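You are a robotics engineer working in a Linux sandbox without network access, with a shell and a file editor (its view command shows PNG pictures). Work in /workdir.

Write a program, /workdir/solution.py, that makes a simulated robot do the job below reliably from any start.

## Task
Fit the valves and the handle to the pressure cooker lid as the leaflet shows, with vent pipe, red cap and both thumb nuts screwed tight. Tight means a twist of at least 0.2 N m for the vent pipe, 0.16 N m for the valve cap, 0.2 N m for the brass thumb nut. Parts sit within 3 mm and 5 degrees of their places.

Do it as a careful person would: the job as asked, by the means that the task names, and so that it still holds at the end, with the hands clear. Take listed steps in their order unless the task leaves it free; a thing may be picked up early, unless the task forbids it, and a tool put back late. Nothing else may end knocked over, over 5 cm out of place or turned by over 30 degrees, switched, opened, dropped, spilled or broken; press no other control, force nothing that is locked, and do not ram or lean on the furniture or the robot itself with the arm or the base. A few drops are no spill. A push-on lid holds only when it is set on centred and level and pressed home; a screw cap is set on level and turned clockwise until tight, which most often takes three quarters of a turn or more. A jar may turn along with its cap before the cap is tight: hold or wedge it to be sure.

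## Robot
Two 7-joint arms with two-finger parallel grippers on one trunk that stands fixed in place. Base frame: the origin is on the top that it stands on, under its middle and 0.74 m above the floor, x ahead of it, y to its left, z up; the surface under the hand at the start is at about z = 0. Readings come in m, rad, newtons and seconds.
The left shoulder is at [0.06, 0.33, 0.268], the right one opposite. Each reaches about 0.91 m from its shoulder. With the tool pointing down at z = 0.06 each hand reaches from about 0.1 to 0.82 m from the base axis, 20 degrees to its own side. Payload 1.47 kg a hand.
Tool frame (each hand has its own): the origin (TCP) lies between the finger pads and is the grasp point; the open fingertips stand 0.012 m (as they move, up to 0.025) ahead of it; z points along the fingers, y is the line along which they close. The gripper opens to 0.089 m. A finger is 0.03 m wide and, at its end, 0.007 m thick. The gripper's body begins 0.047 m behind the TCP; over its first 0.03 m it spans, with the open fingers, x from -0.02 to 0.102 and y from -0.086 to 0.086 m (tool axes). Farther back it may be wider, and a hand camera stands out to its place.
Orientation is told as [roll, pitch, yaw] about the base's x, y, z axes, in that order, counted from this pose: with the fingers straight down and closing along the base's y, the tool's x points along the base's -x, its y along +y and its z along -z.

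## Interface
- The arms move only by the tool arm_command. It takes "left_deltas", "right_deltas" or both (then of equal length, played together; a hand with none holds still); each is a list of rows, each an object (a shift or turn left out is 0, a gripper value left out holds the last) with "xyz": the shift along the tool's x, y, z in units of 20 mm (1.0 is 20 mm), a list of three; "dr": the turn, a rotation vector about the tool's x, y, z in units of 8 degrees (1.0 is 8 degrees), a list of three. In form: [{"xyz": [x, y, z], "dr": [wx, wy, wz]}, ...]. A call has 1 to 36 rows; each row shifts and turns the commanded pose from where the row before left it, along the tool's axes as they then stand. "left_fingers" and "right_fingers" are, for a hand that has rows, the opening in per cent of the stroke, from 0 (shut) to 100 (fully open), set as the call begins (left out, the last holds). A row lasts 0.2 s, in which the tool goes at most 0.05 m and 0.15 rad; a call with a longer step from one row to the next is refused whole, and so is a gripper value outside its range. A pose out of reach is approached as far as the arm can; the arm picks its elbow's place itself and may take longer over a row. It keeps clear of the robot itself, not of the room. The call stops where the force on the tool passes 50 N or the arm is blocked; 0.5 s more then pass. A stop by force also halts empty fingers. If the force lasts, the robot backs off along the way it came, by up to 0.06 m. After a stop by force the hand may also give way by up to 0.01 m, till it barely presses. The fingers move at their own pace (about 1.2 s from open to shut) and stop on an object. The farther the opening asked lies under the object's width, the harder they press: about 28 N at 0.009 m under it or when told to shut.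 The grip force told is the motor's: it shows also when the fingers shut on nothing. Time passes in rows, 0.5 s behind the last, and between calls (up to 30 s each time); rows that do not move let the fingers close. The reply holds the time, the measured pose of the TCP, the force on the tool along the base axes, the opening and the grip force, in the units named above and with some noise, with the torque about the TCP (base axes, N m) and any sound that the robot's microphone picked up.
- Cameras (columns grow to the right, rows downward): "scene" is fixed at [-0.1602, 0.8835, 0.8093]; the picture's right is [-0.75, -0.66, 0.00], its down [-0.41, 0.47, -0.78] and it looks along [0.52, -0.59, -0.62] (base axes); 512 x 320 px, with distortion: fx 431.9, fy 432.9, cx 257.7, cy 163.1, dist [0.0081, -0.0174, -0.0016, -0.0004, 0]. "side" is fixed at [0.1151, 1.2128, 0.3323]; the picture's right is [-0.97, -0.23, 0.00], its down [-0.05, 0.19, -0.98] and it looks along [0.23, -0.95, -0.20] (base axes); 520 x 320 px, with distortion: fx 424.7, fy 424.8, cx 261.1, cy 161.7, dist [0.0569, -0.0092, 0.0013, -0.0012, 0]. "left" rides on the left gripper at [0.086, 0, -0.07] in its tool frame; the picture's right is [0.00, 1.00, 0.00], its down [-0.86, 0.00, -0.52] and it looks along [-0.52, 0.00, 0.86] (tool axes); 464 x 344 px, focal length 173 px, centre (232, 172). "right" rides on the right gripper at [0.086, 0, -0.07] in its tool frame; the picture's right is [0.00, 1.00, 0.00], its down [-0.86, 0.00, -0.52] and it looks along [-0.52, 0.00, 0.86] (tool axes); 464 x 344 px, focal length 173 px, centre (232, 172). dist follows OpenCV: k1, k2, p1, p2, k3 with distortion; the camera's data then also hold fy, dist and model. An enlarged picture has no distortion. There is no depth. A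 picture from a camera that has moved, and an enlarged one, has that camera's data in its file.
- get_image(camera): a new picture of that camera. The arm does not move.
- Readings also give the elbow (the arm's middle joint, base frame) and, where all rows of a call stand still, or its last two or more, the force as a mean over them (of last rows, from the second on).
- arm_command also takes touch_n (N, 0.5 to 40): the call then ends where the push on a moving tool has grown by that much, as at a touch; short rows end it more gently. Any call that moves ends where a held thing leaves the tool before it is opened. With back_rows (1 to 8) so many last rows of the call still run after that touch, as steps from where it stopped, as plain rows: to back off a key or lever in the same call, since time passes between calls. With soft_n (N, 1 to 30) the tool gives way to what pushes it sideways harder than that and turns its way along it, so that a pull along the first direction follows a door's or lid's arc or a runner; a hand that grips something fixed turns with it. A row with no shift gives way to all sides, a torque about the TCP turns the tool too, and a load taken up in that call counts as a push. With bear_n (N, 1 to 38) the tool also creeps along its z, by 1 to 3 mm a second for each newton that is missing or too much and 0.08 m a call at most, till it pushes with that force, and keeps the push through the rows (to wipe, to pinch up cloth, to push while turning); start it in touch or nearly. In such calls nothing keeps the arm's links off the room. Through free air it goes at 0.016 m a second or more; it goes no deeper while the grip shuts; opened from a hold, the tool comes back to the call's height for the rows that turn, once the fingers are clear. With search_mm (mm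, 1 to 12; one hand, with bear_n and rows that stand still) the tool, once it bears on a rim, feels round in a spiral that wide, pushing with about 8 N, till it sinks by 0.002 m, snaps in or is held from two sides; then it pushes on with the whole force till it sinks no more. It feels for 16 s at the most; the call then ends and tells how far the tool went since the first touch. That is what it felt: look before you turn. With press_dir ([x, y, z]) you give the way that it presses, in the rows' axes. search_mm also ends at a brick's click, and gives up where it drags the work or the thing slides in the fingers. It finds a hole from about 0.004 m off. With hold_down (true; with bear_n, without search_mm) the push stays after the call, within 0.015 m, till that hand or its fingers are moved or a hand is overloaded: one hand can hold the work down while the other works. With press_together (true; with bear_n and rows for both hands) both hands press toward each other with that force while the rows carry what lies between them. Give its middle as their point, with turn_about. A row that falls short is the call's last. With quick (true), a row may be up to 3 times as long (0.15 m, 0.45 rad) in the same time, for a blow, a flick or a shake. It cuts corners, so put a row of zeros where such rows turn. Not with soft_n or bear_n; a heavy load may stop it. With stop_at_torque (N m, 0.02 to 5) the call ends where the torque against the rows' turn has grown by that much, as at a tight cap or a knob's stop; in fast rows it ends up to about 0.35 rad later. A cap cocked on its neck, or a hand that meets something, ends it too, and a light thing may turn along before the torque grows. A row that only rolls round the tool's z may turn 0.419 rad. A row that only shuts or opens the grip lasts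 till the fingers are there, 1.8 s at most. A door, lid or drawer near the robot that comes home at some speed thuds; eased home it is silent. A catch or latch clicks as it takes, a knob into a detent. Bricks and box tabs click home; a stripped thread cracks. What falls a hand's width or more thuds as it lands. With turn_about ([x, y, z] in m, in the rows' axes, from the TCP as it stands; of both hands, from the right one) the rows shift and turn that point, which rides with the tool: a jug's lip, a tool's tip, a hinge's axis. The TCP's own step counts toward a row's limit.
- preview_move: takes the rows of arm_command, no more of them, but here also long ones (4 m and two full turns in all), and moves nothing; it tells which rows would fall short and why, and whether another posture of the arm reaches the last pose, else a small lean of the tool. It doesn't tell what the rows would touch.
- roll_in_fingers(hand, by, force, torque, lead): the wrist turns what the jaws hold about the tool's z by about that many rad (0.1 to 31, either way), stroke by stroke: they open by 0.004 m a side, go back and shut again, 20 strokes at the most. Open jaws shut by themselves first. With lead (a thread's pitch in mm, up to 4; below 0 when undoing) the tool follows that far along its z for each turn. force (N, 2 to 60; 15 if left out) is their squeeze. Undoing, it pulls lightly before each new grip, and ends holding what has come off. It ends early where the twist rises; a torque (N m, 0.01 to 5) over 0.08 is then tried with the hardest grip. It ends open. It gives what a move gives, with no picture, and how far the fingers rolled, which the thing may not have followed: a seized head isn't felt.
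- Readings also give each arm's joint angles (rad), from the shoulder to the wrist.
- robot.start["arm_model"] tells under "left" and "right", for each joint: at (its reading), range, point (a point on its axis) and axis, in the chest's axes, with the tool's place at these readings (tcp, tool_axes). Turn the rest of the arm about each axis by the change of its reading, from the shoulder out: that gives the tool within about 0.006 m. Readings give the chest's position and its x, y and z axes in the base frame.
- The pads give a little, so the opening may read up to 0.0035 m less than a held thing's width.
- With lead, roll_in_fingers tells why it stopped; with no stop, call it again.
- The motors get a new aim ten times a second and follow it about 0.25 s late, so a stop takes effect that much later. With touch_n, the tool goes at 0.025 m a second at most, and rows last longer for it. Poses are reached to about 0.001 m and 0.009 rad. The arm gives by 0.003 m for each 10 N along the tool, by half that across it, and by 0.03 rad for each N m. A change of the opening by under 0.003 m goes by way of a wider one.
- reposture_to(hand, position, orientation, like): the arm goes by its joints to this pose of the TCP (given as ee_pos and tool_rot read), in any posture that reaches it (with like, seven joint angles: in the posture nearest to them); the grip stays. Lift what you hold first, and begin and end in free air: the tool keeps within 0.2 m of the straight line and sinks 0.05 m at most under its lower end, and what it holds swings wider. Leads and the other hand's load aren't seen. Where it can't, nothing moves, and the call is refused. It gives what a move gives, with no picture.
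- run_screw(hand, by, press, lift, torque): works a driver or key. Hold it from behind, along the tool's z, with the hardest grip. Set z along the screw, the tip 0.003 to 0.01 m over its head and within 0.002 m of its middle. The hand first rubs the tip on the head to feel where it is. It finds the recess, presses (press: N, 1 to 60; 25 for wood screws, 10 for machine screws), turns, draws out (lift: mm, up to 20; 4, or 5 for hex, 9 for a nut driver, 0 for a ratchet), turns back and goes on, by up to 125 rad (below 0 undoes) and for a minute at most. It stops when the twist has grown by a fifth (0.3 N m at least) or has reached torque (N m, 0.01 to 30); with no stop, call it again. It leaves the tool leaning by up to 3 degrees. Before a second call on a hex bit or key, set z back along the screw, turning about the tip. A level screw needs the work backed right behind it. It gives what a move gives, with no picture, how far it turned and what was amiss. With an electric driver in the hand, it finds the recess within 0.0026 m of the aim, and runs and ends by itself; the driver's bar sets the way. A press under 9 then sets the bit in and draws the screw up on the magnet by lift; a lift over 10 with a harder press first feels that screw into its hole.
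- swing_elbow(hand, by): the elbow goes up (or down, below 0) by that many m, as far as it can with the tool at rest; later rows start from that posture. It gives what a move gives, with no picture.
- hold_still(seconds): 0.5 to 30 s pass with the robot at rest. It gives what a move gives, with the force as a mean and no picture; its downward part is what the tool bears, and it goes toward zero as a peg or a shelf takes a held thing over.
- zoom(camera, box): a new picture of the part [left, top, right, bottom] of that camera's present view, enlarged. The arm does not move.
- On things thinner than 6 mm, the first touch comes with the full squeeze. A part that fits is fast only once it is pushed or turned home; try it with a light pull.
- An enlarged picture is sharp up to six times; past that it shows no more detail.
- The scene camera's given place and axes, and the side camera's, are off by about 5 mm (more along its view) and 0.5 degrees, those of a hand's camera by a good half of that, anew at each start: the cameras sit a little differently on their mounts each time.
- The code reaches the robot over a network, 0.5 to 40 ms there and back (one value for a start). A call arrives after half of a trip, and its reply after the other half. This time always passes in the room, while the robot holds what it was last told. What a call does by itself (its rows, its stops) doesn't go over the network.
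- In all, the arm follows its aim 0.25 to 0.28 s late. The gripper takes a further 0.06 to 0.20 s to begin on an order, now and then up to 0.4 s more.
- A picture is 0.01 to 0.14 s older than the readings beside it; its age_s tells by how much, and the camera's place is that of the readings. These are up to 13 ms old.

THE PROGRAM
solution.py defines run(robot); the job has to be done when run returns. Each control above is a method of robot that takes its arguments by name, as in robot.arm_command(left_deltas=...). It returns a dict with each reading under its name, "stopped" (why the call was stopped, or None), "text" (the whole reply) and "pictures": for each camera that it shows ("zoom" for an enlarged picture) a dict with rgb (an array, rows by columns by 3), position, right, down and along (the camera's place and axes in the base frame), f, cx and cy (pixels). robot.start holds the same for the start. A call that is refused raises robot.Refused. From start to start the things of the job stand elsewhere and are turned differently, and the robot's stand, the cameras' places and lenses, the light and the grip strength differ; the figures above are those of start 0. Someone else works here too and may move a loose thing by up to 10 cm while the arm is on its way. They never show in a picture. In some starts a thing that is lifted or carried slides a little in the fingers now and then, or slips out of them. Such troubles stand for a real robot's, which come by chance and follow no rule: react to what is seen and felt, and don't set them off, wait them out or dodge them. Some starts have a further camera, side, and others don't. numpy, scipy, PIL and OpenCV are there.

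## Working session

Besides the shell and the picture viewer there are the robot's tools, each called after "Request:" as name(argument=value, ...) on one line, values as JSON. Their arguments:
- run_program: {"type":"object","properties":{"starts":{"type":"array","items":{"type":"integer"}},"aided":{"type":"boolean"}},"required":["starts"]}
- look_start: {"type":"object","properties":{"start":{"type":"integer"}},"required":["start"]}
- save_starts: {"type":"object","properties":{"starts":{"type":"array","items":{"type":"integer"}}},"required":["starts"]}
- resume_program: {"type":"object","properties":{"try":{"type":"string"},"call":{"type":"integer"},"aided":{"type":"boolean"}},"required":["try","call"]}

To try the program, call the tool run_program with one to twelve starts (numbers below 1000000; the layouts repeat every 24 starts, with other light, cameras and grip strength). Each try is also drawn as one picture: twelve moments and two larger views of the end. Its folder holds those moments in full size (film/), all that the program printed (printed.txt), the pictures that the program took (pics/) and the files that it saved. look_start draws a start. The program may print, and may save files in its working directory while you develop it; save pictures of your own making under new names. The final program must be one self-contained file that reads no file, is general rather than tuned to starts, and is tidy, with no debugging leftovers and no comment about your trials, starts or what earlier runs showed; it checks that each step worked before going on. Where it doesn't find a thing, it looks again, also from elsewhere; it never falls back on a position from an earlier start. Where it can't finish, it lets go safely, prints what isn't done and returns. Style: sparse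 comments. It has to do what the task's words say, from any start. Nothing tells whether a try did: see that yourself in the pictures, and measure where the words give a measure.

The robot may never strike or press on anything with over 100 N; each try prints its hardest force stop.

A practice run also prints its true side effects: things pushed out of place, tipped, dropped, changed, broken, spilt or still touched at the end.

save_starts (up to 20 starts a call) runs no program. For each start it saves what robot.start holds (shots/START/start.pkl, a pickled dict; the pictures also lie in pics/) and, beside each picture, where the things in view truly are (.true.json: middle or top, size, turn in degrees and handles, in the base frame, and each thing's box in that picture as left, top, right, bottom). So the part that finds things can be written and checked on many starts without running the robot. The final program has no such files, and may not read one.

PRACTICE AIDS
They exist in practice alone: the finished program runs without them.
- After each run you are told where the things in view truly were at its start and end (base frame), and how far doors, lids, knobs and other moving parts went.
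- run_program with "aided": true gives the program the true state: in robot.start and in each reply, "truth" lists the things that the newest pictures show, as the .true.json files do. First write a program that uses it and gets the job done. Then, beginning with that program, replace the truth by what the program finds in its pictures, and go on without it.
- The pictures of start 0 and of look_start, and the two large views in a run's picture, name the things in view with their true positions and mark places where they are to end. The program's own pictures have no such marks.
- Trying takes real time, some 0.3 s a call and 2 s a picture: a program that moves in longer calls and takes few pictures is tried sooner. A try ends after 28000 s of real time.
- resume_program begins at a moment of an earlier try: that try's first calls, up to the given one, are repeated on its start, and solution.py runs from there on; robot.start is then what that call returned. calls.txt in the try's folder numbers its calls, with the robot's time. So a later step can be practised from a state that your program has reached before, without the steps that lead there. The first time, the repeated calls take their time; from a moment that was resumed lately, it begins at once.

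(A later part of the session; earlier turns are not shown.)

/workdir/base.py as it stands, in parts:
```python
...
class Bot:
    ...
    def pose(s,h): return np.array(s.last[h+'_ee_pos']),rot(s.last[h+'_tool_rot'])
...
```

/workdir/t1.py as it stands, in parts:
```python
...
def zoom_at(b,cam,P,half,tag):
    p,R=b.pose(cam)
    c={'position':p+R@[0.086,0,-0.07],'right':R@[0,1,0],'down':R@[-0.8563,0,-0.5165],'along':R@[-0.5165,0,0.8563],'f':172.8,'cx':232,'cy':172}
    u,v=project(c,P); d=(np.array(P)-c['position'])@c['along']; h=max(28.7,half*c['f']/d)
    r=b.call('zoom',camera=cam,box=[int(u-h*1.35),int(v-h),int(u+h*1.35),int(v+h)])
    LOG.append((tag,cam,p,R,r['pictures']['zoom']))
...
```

View /workdir/m2.png

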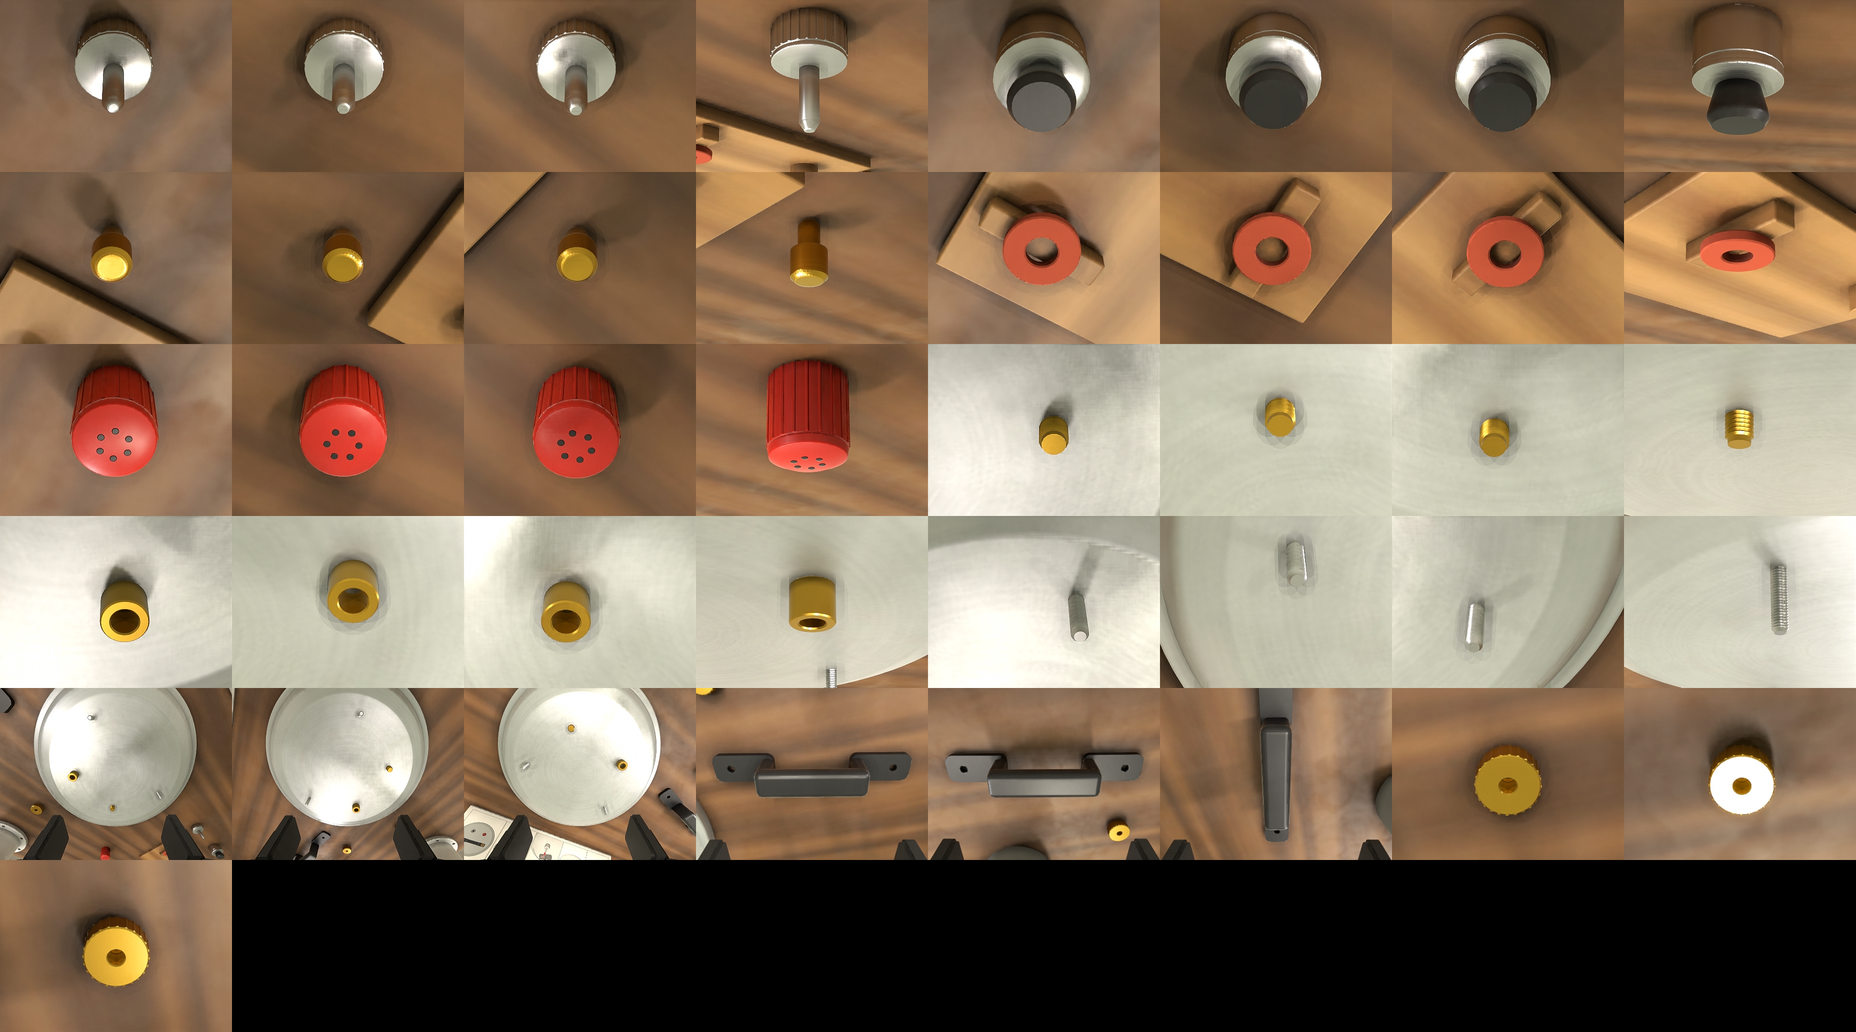

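```bash
cd /workdir; mkdir -p src; cat > src/a_geom.py <<'E'
"""Fits washer, vent pipe, plunger, cap, handle, thumb nuts and weight to the pressure cooker lid."""
import cv2
import numpy as np
from scipy.spatial.transform import Rotation

MM = 0.001
UP = np.array([0.0, 0.0, 1.0])
TOOL_DOWN = np.diag([-1.0, 1.0, -1.0])


class Failed(Exception):
    """A step did not work."""


def unit(v):
    return v / np.maximum(np.linalg.norm(v, axis=-1, keepdims=True), 1e-12)


def wrap(angle):
    return (angle + np.pi) % (2 * np.pi) - np.pi


def turn(vector):
    return Rotation.from_rotvec(vector).as_matrix()


def turn_of(matrix):
    return Rotation.from_matrix(matrix).as_rotvec()


def about_z(angle):
    return turn([0, 0, angle])


def about_y(angle):
    return turn([0, angle, 0])


def heading(v):
    return np.arctan2(v[1], v[0])


def angle_between(a, b):
    return np.arccos(np.clip(unit(a) @ unit(b), -1, 1))


class Pose:
    def __init__(self, p=(0, 0, 0), R=np.eye(3)):
        self.p, self.R = np.array(p, float), np.array(R, float)

    def __matmul__(self, other):
        return Pose(self(other.p), self.R @ other.R)

    def __call__(self, points):
        return np.asarray(points) @ self.R.T + self.p

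    def inverse(self):
        return Pose(-self.R.T @ self.p, self.R.T)

    def shifted(self, by):
        return Pose(self.p + by, self.R)

    @property
    def axis(self):
        return self.R[:, 2]


def tool_pose(p, yaw, lean=0.0):
    """Fingers down, turned by yaw and leaning about the line along which they close."""
    return Pose(p, about_z(yaw) @ about_y(lean) @ TOOL_DOWN)

E
cat > v0.py <<'E'
exec(open('src/a_geom.py').read())
class Round:
    def __init__(self, profile, rims, bores=()):
        self.profile=np.array(profile,float)*MM; self.height=self.profile[-1,1]; self.radius=self.profile[:,0].max()
        self.rims=np.array([self.profile[i] for i in rims]+[np.array(b)*MM for b in bores]); self.nb=len(bores)
    def inside(self,P):
        r=np.interp(P[...,2],self.profile[:,1]+np.arange(len(self.profile))*1e-9,self.profile[:,0])
        return (P[...,2]>0.1*MM)&(P[...,2]<self.height-0.1*MM)&(np.hypot(P[...,0],P[...,1])<r-0.1*MM)
    def edges(self,eye):
        P,T=[],[]
        for r,z in self.rims:
            a=np.linspace(0,2*np.pi,60,endpoint=False)
            P.append(np.c_[r*np.cos(a),r*np.sin(a),np.full(len(a),z)]); T.append(np.c_[-np.sin(a),np.cos(a),0*a])
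        for (r0,z0),(r1,z1) in zip(self.profile,self.profile[1:]):
            if z1-z0<4.5*MM: continue
            c=(r0+(r1-r0)/(z1-z0)*(eye[2]-z0))/np.hypot(*eye[:2])
            for s in (-1,1):
                a=heading(eye)+s*np.arccos(np.clip(c,-1,1)); d=np.array([np.cos(a),np.sin(a),0])
                A,B=r0*d+z0*UP,r1*d+z1*UP; t=np.linspace(0.1,0.9,10)[:,None]
                P.append(A+t*(B-A)); T.append(np.tile(unit(B-A),(10,1)))
        return np.vstack(P),np.vstack(T)
    def visible(self,P,eye):
        s=np.geomspace(0.4*MM,50*MM,30)[:,None,None]
        return ~self.inside(P+s*unit(eye-P)).any(0)
class View:
    def __init__(s,pic):
        s.rgb=pic['rgb']; s.f=pic['f']; s.c=np.array([pic['cx'],pic['cy']])-0.5
        s.nom=Pose(pic['position'],Rotation.from_matrix(np.c_[pic['right'],pic['down'],pic['along']]).as_matrix()); s.pose=s.nom
        s.img=cv2.GaussianBlur(np.log(s.rgb.astype(np.float32)+25),(0,0),1.0)
    def fix(s,x): s.pose=s.nom@Pose(x[:3],turn(x[3:6]))
    def pixel(s,P):
        d=s.pose.inverse()(P); return s.c+s.f*d[...,:2]/d[...,2:]
    def find(s,uv,n,k):
        o=np.arange(-k-1,k+1.5,0.5); xy=(uv[:,None]+o[None,:,None]*n[:,None]).astype(np.float32)
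        v=cv2.remap(s.img,xy[...,0],xy[...,1],cv2.INTER_LINEAR,borderMode=cv2.BORDER_REPLICATE)
        g=np.linalg.norm(v[:,2:]-v[:,:-2],axis=2); o=o[1:-1]
        peak=(g[:,1:-1]>=g[:,2:])&(g[:,1:-1]>=g[:,:-2])
        sc=np.sqrt(g[:,1:-1])*peak*np.exp(-0.5*(o[1:-1]/k)**2); i=sc.argmax(1)+1; j=np.arange(len(uv))
        a,b,c=g[j,i-1],g[j,i],g[j,i+1]
        return o[i]+0.25*(a-c)/np.minimum(a-2*b+c,-1e-6)*(sc.max(1)>0),b*(sc.max(1)>0)
E
cat > meas.py <<'E'
exec(open('v0.py').read())
import pickle
from scipy.optimize import least_squares
LOG=pickle.load(open('runs/007_start2/close2.pkl','rb'))
L=np.array([0.388,-0.136,0.03]); Rz=about_z(np.radians(131))
M={'pipe':([0.604,-0.312,0],lambda d:Round([(d[0],0),(d[0],d[1]),(d[2],d[1]),(d[2],d[3]),(d[4],d[5])],[0,1,2,4]),[13.2,12,3.5,35,2,39]),
'weight':([0.684,-0.399,0],lambda d:Round([(16,0),(16,d[0]),(d[1],d[0]),(d[1],d[2]),(d[3],d[2]),(d[4],d[5]),(d[6],d[7])],[0,3,4,5,6]),[19,15.3,22,8,11,33,9.5,37]),
'plunger':([0.637,-0.506,0],lambda d:Round([(d[0],0),(d[0],d[1]),(d[2],d[1]),(d[2],d[3]),(d[4],d[5])],[0,2,3,4]),[3.5,10,6.5,21,5,22.5]),
'washer':([0.536,-0.401,0.016],lambda d:Round([(d[0],0),(d[0],4)],[0,1],[(d[1],4)]),[13,5.5]),
'cap':([0.348,-0.401,0],lambda d:Round([(d[0],0),(d[0],d[1]),(d[2],31)],[0,1,2]),[13.7,28,12.5]),
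'stub':(L+Rz@[-0.05,0.05,0],lambda d:Round([(d[0],0),(d[0],d[1]),(d[2],d[1]),(d[2],d[3])],[0,1,3]),[5,10,4,13]),
'seat':(L+Rz@[0.05,0.05,0],lambda d:Round([(d[0],0),(d[0],d[1])],[0,1],[(d[2],d[1])]),[8,15,5]),
}
pos={k:np.array(v[0],float) for k,v in M.items()}; dims={k:np.array(v[2],float) for k,v in M.items()}
views=[(t,View(p)) for t,h,_,_,p in LOG if t in M]
fix=np.zeros(6)
def pts(t,v,p,d):
    sh=M[t][1](d); eye=v.pose.p-p; P,T=sh.edges(eye); return sh,eye,P,T
def normals(v,X,T):
    uv=v.pixel(X); t=unit(v.pixel(X+1e-4*T)-uv); return uv,np.c_[-t[:,1],t[:,0]]
def coarse(t,v):
    sh,eye,P,T=pts(t,v,pos[t],dims[t]); vis=sh.visible(P,eye); uv,n=normals(v,P[vis]+pos[t],T[vis])
    im=cv2.GaussianBlur(v.img,(0,0),1.5); gx=cv2.Sobel(im,-1,1,0)/8; gy=cv2.Sobel(im,-1,0,1)/8
    best=(-1,None)
    for dx in range(-60,61,2):
        for dy in range(-60,61,2):
            x=np.clip((uv[:,0]+dx).round().astype(int),0,463); y=np.clip((uv[:,1]+dy).round().astype(int),0,343)
            s=np.sqrt(np.linalg.norm(gx[y,x]*n[:,:1]+gy[y,x]*n[:,1:],axis=1)).mean()
            if s>best[0]: best=(s,np.array([dx,dy]))
    return best[1]
shift=[coarse(t,v) for t,v in views]
keys=list(M)
def unpack(x):
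    f=x[:6]*[MM,MM,MM,.005,.005,.005]; i=7; P={};D={}
    for k in keys:
        P[k]=np.array([x[i],x[i+1],0])*MM+M[k][0]; 
        if k in('stub','seat'): P[k][2]+=x[6]*MM
        i+=2; n=len(M[k][2]); D[k]=x[i:i+n]+M[k][2]; i+=n
    return f,P,D
x=np.zeros(7+sum(2+len(M[k][2]) for k in keys))
for it,k in enumerate((8,8,6,4,3,3,2)):
    obs=[]
    for (t,v),s in zip(views,shift):
        sh,eye,P,T=pts(t,v,pos[t],dims[t]); vis=sh.visible(P,eye); uv,n=normals(v,P[vis]+pos[t],T[vis])
        if it==0: uv=uv+s
        o,g=v.find(uv,n,k); obs.append((vis,uv+o[:,None]*n,n,np.minimum(g/0.1,1)))
    def res(x):
        f,P,D=unpack(x); out=[x*0.5]
        for (t,v),(vis,uv,n,w) in zip(views,obs):
            v.fix(f); X=pts(t,v,P[t],D[t])[2]
            out.append(((v.pixel(X[vis]+P[t])-uv)*n).sum(1)*w)
        return np.concatenate(out)
    r=least_squares(res,x,loss='cauchy',f_scale=max(0.7,k/4),max_nfev=6); x=r.x; fix,pos,dims=unpack(x); res(x)
    print(it,np.median(np.abs(r.fun)),np.round(fix*1000,2),x[6])
for k in keys: print(k,np.round(pos[k],4),np.round(dims[k],2))
print('lid frame',[Rz.T@(pos[k]-L) for k in('stub','seat')], np.linalg.norm(pos['stub']-pos['seat']))
tiles=[]
for t,v in views:
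    sh,eye,P,T=pts(t,v,pos[t],dims[t]); vis=sh.visible(P,eye); im=v.rgb.copy(); uv=v.pixel(P[vis]+pos[t])
    for u in uv: cv2.circle(im,tuple((u*16).round().astype(int)),16,(0,255,255),-1,cv2.LINE_AA,4)
    c=np.clip(((uv.min(0)+uv.max(0))/2).astype(int),130,[334,214]); tiles.append(im[c[1]-130:c[1]+130,c[0]-130:c[0]+130])
cv2.imwrite('m.png',np.hstack([np.vstack(tiles[i:i+4]) for i in range(0,len(tiles),4)])[...,::-1])
pickle.dump(fix,open('fix2.pkl','wb'))
E
time python3 meas.py
```

```text
0 1.7016625012685882 [ 1.06  2.49 -1.17 -6.19  4.62  2.85] 4.629171488520018Traceback (most recent call last):
  File "/workdir/meas.py", line 53, in <module>
    r=least_squares(res,x,loss='cauchy',f_scale=max(0.7,k/4),max_nfev=6); x=r.x; fix,pos,dims=unpack(x); res(x)
    return func(*args, **kwargs)
    result = trf(vector_fun.fun, vector_fun.jac, x0, f0, J0, lb, ub, ftol, xtol,
                 gtol, max_nfev, x_scale, loss_function, tr_solver,
                 tr_options.copy(), verbose, callback=callback_wrapped)
    return trf_no_bounds(
        fun, jac, x0, f0, J0, ftol, xtol, gtol, max_nfev, x_scale,
        loss_function, tr_solver, tr_options, verbose, callback=callback)
    f_new = fun(x_new)
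    self._update_fun()
    ~~~~~~~~~~~~~~~~^^
    self.f = self.fun_wrapped(xp_copy(self.x))
             ~~~~~~~~~~~~~~~~^^^^^^^^^^^^^^^^^
    return np.atleast_1d(self.fun(x))
                         ~~~~~~~~^^^
    return self.f(x, *self.args, **self.kwargs)
           ~~~~~~^^^^^^^^^^^^^^^^^^^^^^^^^^^^^^
  File "/workdir/meas.py", line 51, in res
    out.append(((v.pixel(X[vis]+P[t])-uv)*n).sum(1)*w)
                         ~^^^^^
IndexError: boolean index did not match indexed array along axis 0; size of axis is 300 but size of corresponding boolean axis is 280

real	0m37.810s
user	0m35.243s
sys	0m0.812s
```

View /workdir/m.png

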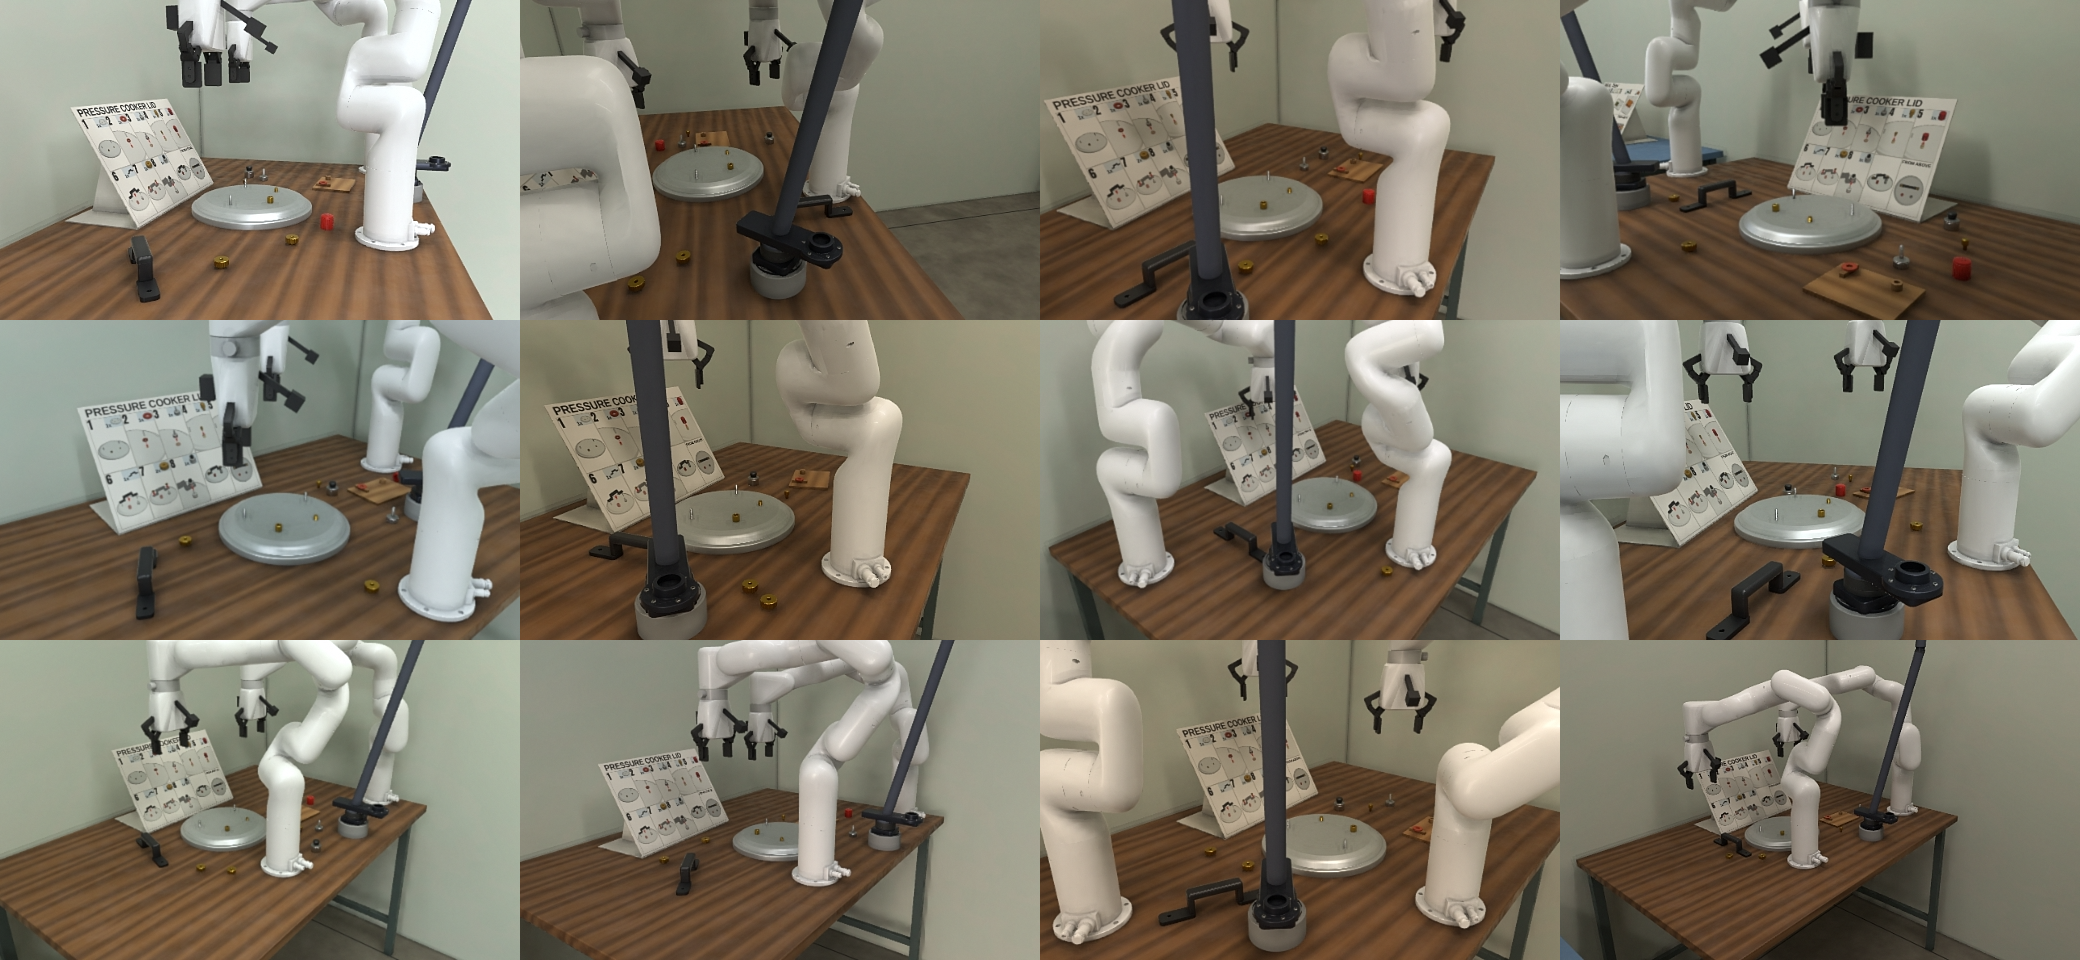

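```bash
cd /workdir; sed -i 's/z1-z0<4.5\*MM/z1-z0<6.5*MM/' v0.py; sed -i 's/L=np.array(\[0.388,-0.136,0.03\])/L=np.array([0.388,-0.136,0.033])/' meas.py; sed -i 's/^shift=\[coarse(t,v) for t,v in views\]/import os\nif not os.path.exists("sh.pkl"): pickle.dump([coarse(t,v) for t,v in views],open("sh.pkl","wb"))\nshift=pickle.load(open("sh.pkl","rb"))/' meas.py; rm -f m.png; time python3 meas.py
```

```text
0 1.5890887231189206 [ 1.04  2.32 -0.97 -6.38  4.84  2.23] 1.644038391498646
1 1.0589475082536832 [ 2.13  4.17  0.08  4.07 -2.11  7.32] 4.215404382689799
2 0.7618615979076833 [ 2.03  4.26  0.3   4.72 -1.65  8.92] 3.939520164120498
3 0.6449432162125109 [ 1.96  4.    0.38  3.24 -1.22  8.78] 3.9756240199667703
4 0.5662724395559602 [ 1.92  3.72  0.46  1.71 -0.95  8.2 ] 4.005495858688291
5 0.5316580869913798 [ 1.89  3.56  0.48  0.83 -0.75  7.99] 4.0117360374258615
6 0.4386345856148053 [ 1.86  3.38  0.58 -0.26 -0.55  7.89] 4.047964833014941
pipe [ 0.6039 -0.3118  0.    ] [13.33 14.06  3.58 34.99  1.84 39.32]
weight [ 0.6836 -0.3991  0.    ] [19.03 15.85 21.42  7.32 10.71 34.08  8.91 37.33]
plunger [ 0.6374 -0.5053  0.    ] [ 3.86 11.47  6.36 21.12  5.09 22.95]
washer [ 0.5362 -0.4011  0.016 ] [12.84  5.3 ]
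cap [ 0.3482 -0.4012  0.    ] [13.86 26.18 13.61]
stub [ 0.3796 -0.2094  0.037 ] [ 4.84  7.87  3.88 10.41]
seat [ 0.3138 -0.134   0.037 ] [ 7.92 12.64  4.48]
lid frame [array([-0.0499236 ,  0.05447749,  0.00404796]), array([0.05021466, 0.05470932, 0.00404796])] 0.10013853129123729
real	1m40.639s
user	1m39.114s
sys	0m0.757s
```

View /workdir/m.png

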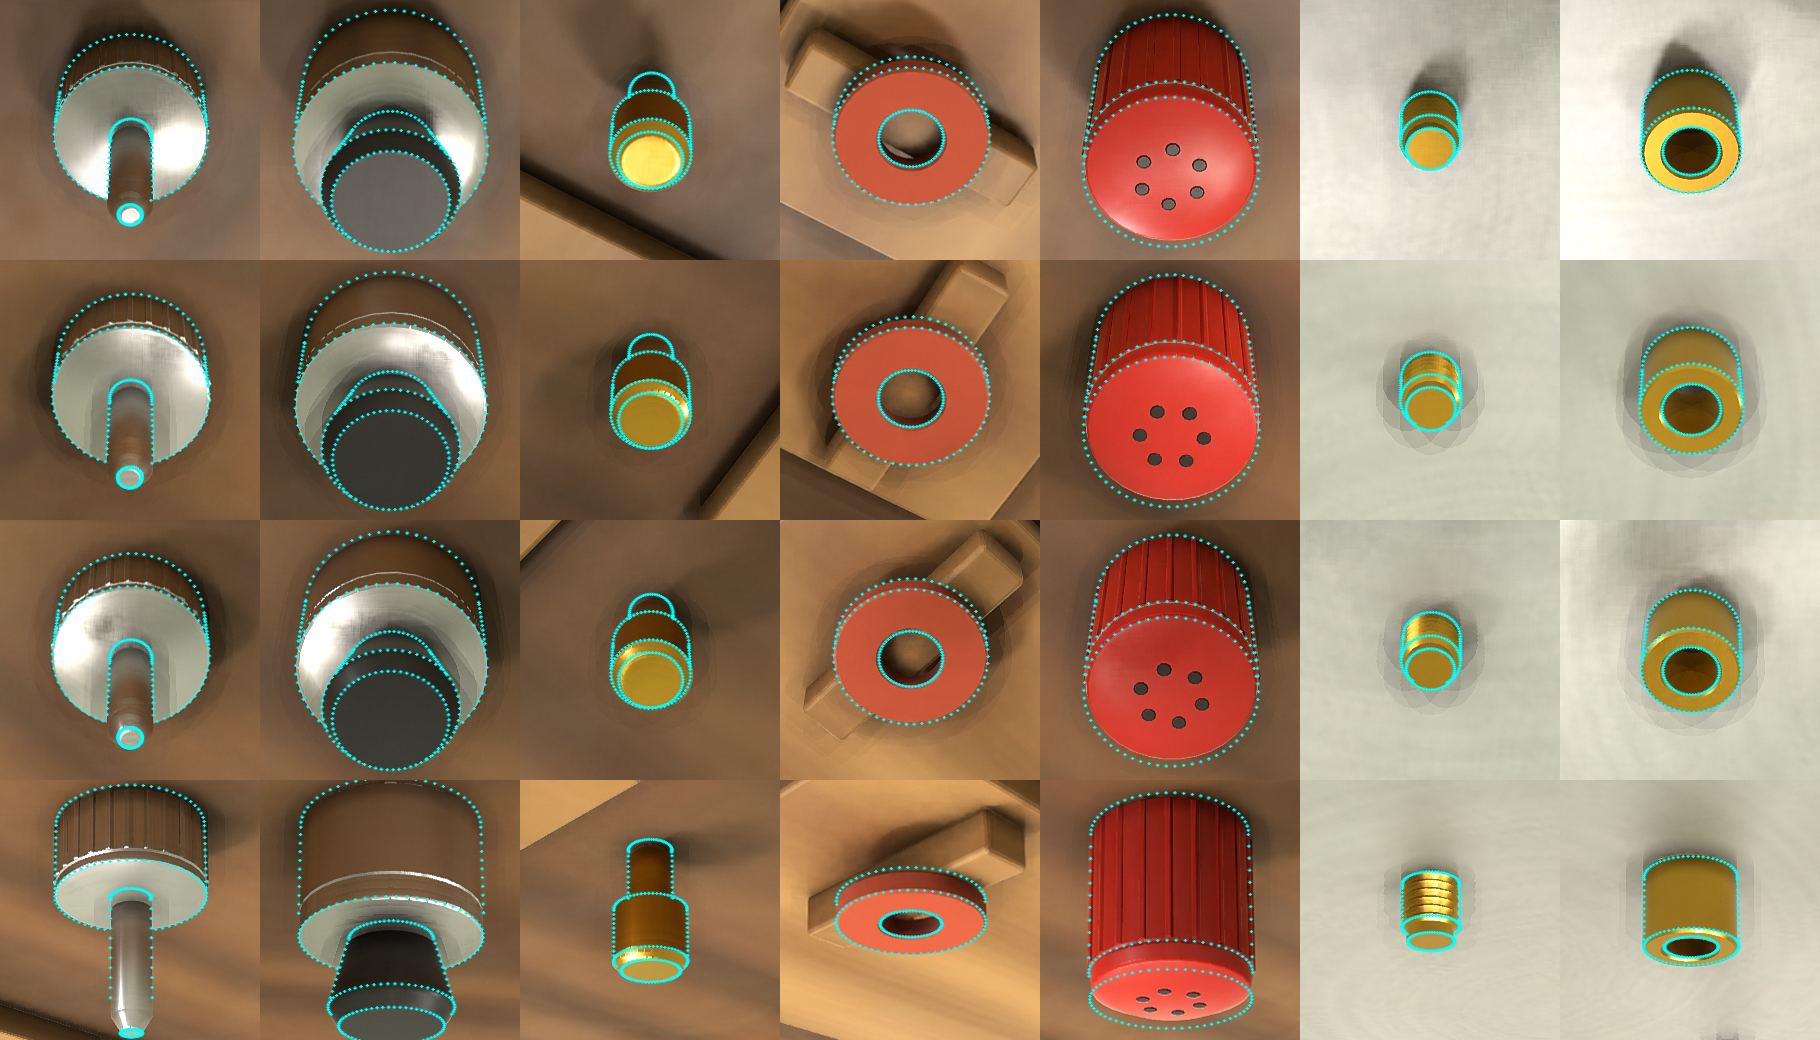

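```bash
cd /workdir
cat > meas2.py <<'E'
exec(open('v0.py').read())
import pickle
LOG=pickle.load(open('runs/007_start2/close2.pkl','rb')); fix=pickle.load(open('fix2.pkl','rb'))
stub=np.array([0.3796,-0.2094,0]); seat=np.array([0.3138,-0.134,0]); yaw=heading(seat-stub); Lid=Pose((stub+seat)/2-about_z(yaw)@[0,0.055,0],about_z(yaw)); print(Lid.p,np.degrees(yaw))
def draw(im,v,X,c=(0,255,255),k=2):
    for u in v.pixel(X):
        if np.abs(u).max()<2000: cv2.circle(im,tuple((((u+0.5)*k-0.5)*16).round().astype(int)),14,c,-1,cv2.LINE_AA,4)
def big(v): return cv2.resize(v.rgb,None,fx=2,fy=2,interpolation=cv2.INTER_CUBIC)
tiles=[]
a=np.linspace(0,6.283,90)
def ring(r,z,x=0,y=0): return np.c_[x+r*np.cos(a),y+r*np.sin(a),0*a+z]*MM
for t,h,_,_,p in LOG:
    v=View(p)
    if h=='right': v.fix(fix)
    im=big(v)
    if t=='studA':
        X=np.vstack([ring(3,36.5,-85,-50),ring(2,60,-85,-50)]); draw(im,v,Lid(X)); c=(v.pixel(Lid(X)).mean(0)*2).astype(int); c=np.clip(c,172,[928-172,688-172]); tiles.append(im[c[1]-172:c[1]+172,c[0]-116:c[0]+116])
    if t=='lid':
        draw(im,v,Lid(np.vstack([ring(152,0),ring(152,14),ring(118,36.5)])))
        tiles.append(im)
cv2.imwrite('m.png',np.vstack([np.hstack([tiles[4],tiles[6]]),np.hstack(tiles[:4]+[np.zeros((344,928,3),np.uint8)])])[...,::-1])
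E
python3 meas2.py
```

```text
[ 0.38813935 -0.13553675  0.        ] 131.11052185210806
```

View /workdir/m.png

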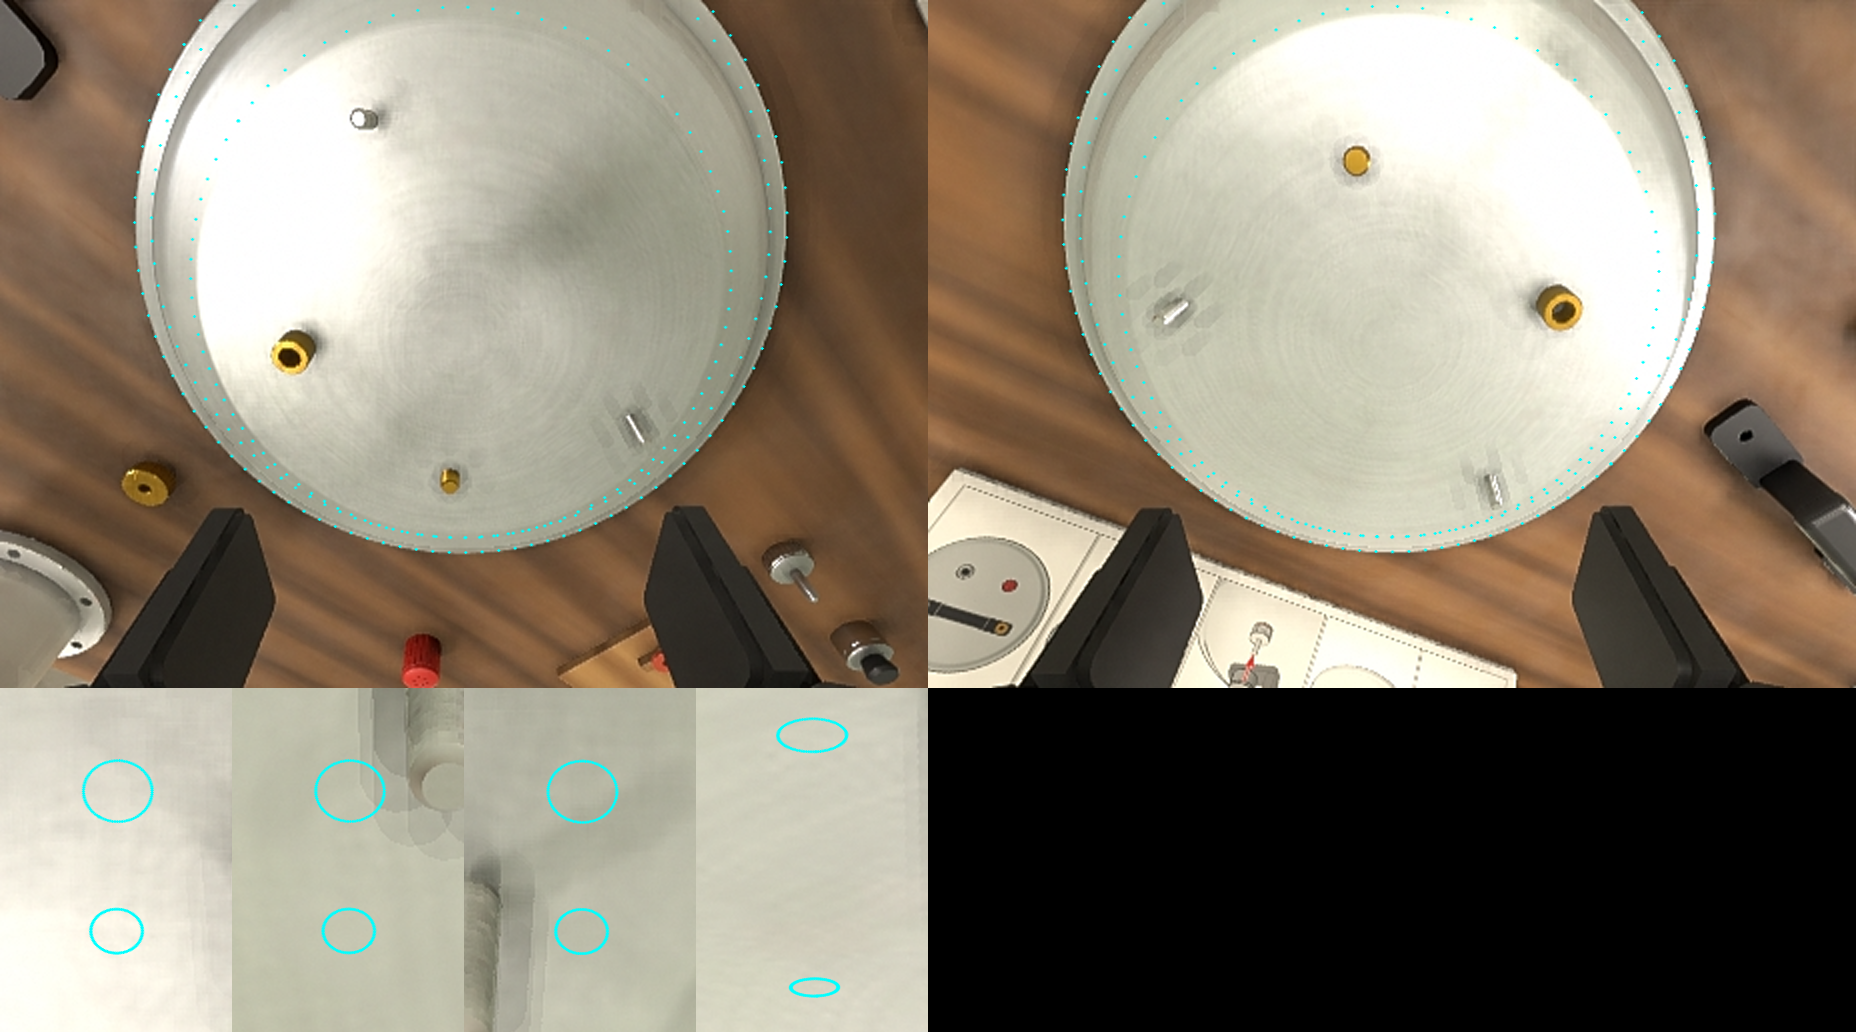

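```bash
cd /workdir; cat > meas3.py <<'E'
exec(open('meas2.py').read().split('tiles=[]')[0])
from scipy.optimize import least_squares
def V(tag):
    out=[]
    for t,h,_,_,p in LOG:
        if t==tag:
            v=View(p)
            if h=='right': v.fix(fix)
            out.append(v)
    return out
def tri(vs,uvs):
    r=least_squares(lambda X:np.concatenate([v.pixel(X)-u for v,u in zip(vs,uvs)]),[0.4,-0.1,0.0]); return r.x,np.abs(r.fun).max()
X,e=tri(V('studA'),[(302,240),(274,128),(164,260),(314,228)]); print(Lid.inverse()(X),e)
l=V('lid'); X,e=tri([l[0],l[2]],[(363/2,118/2),((1496-928)/2,505/2)]); print(Lid.inverse()(X),e)
H=Pose([0.164,0.057,0],about_z(np.radians(122)))
def box(x0,x1,y,z0,z1):
    t=np.linspace(0,1,14)[:,None]; C=np.array([[x,yy,z] for x in(x0,x1) for yy in(-y,y) for z in(z0,z1)],float)
    return np.vstack([C[i]+t*(C[j]-C[i]) for i in range(8) for j in range(i) if bin(i^j).count('1')==1])*MM
a=np.linspace(0,6.283,20)
def ring(r,z,x=0,y=0): return np.c_[x+r*np.cos(a),y+r*np.sin(a),0*a+z]*MM
tiles=[]
for v in V('handle')[:2]:
    im=cv2.resize(v.rgb,None,fx=3,fy=3,interpolation=cv2.INTER_CUBIC); im=((im/255.)**0.6*255).astype(np.uint8)
    draw(im,v,H(np.vstack([box(42,104,15,0,6),box(-104,-42,15,0,6),box(-53,53,12,38,50),ring(3.5,6,85),ring(3.5,6,-85)])),k=3); tiles.append(im[330:750])
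cv2.imwrite('m.png',np.vstack(tiles)[...,::-1])
E
python3 meas3.py
```

```text
[ 0.38813935 -0.13553675  0.        ] 131.11052185210806
[-0.08586837 -0.03501312  0.05977223] 2.5365070514573063
[ 0.08461994 -0.03592511  0.05926868] 1.3669210079103777
```

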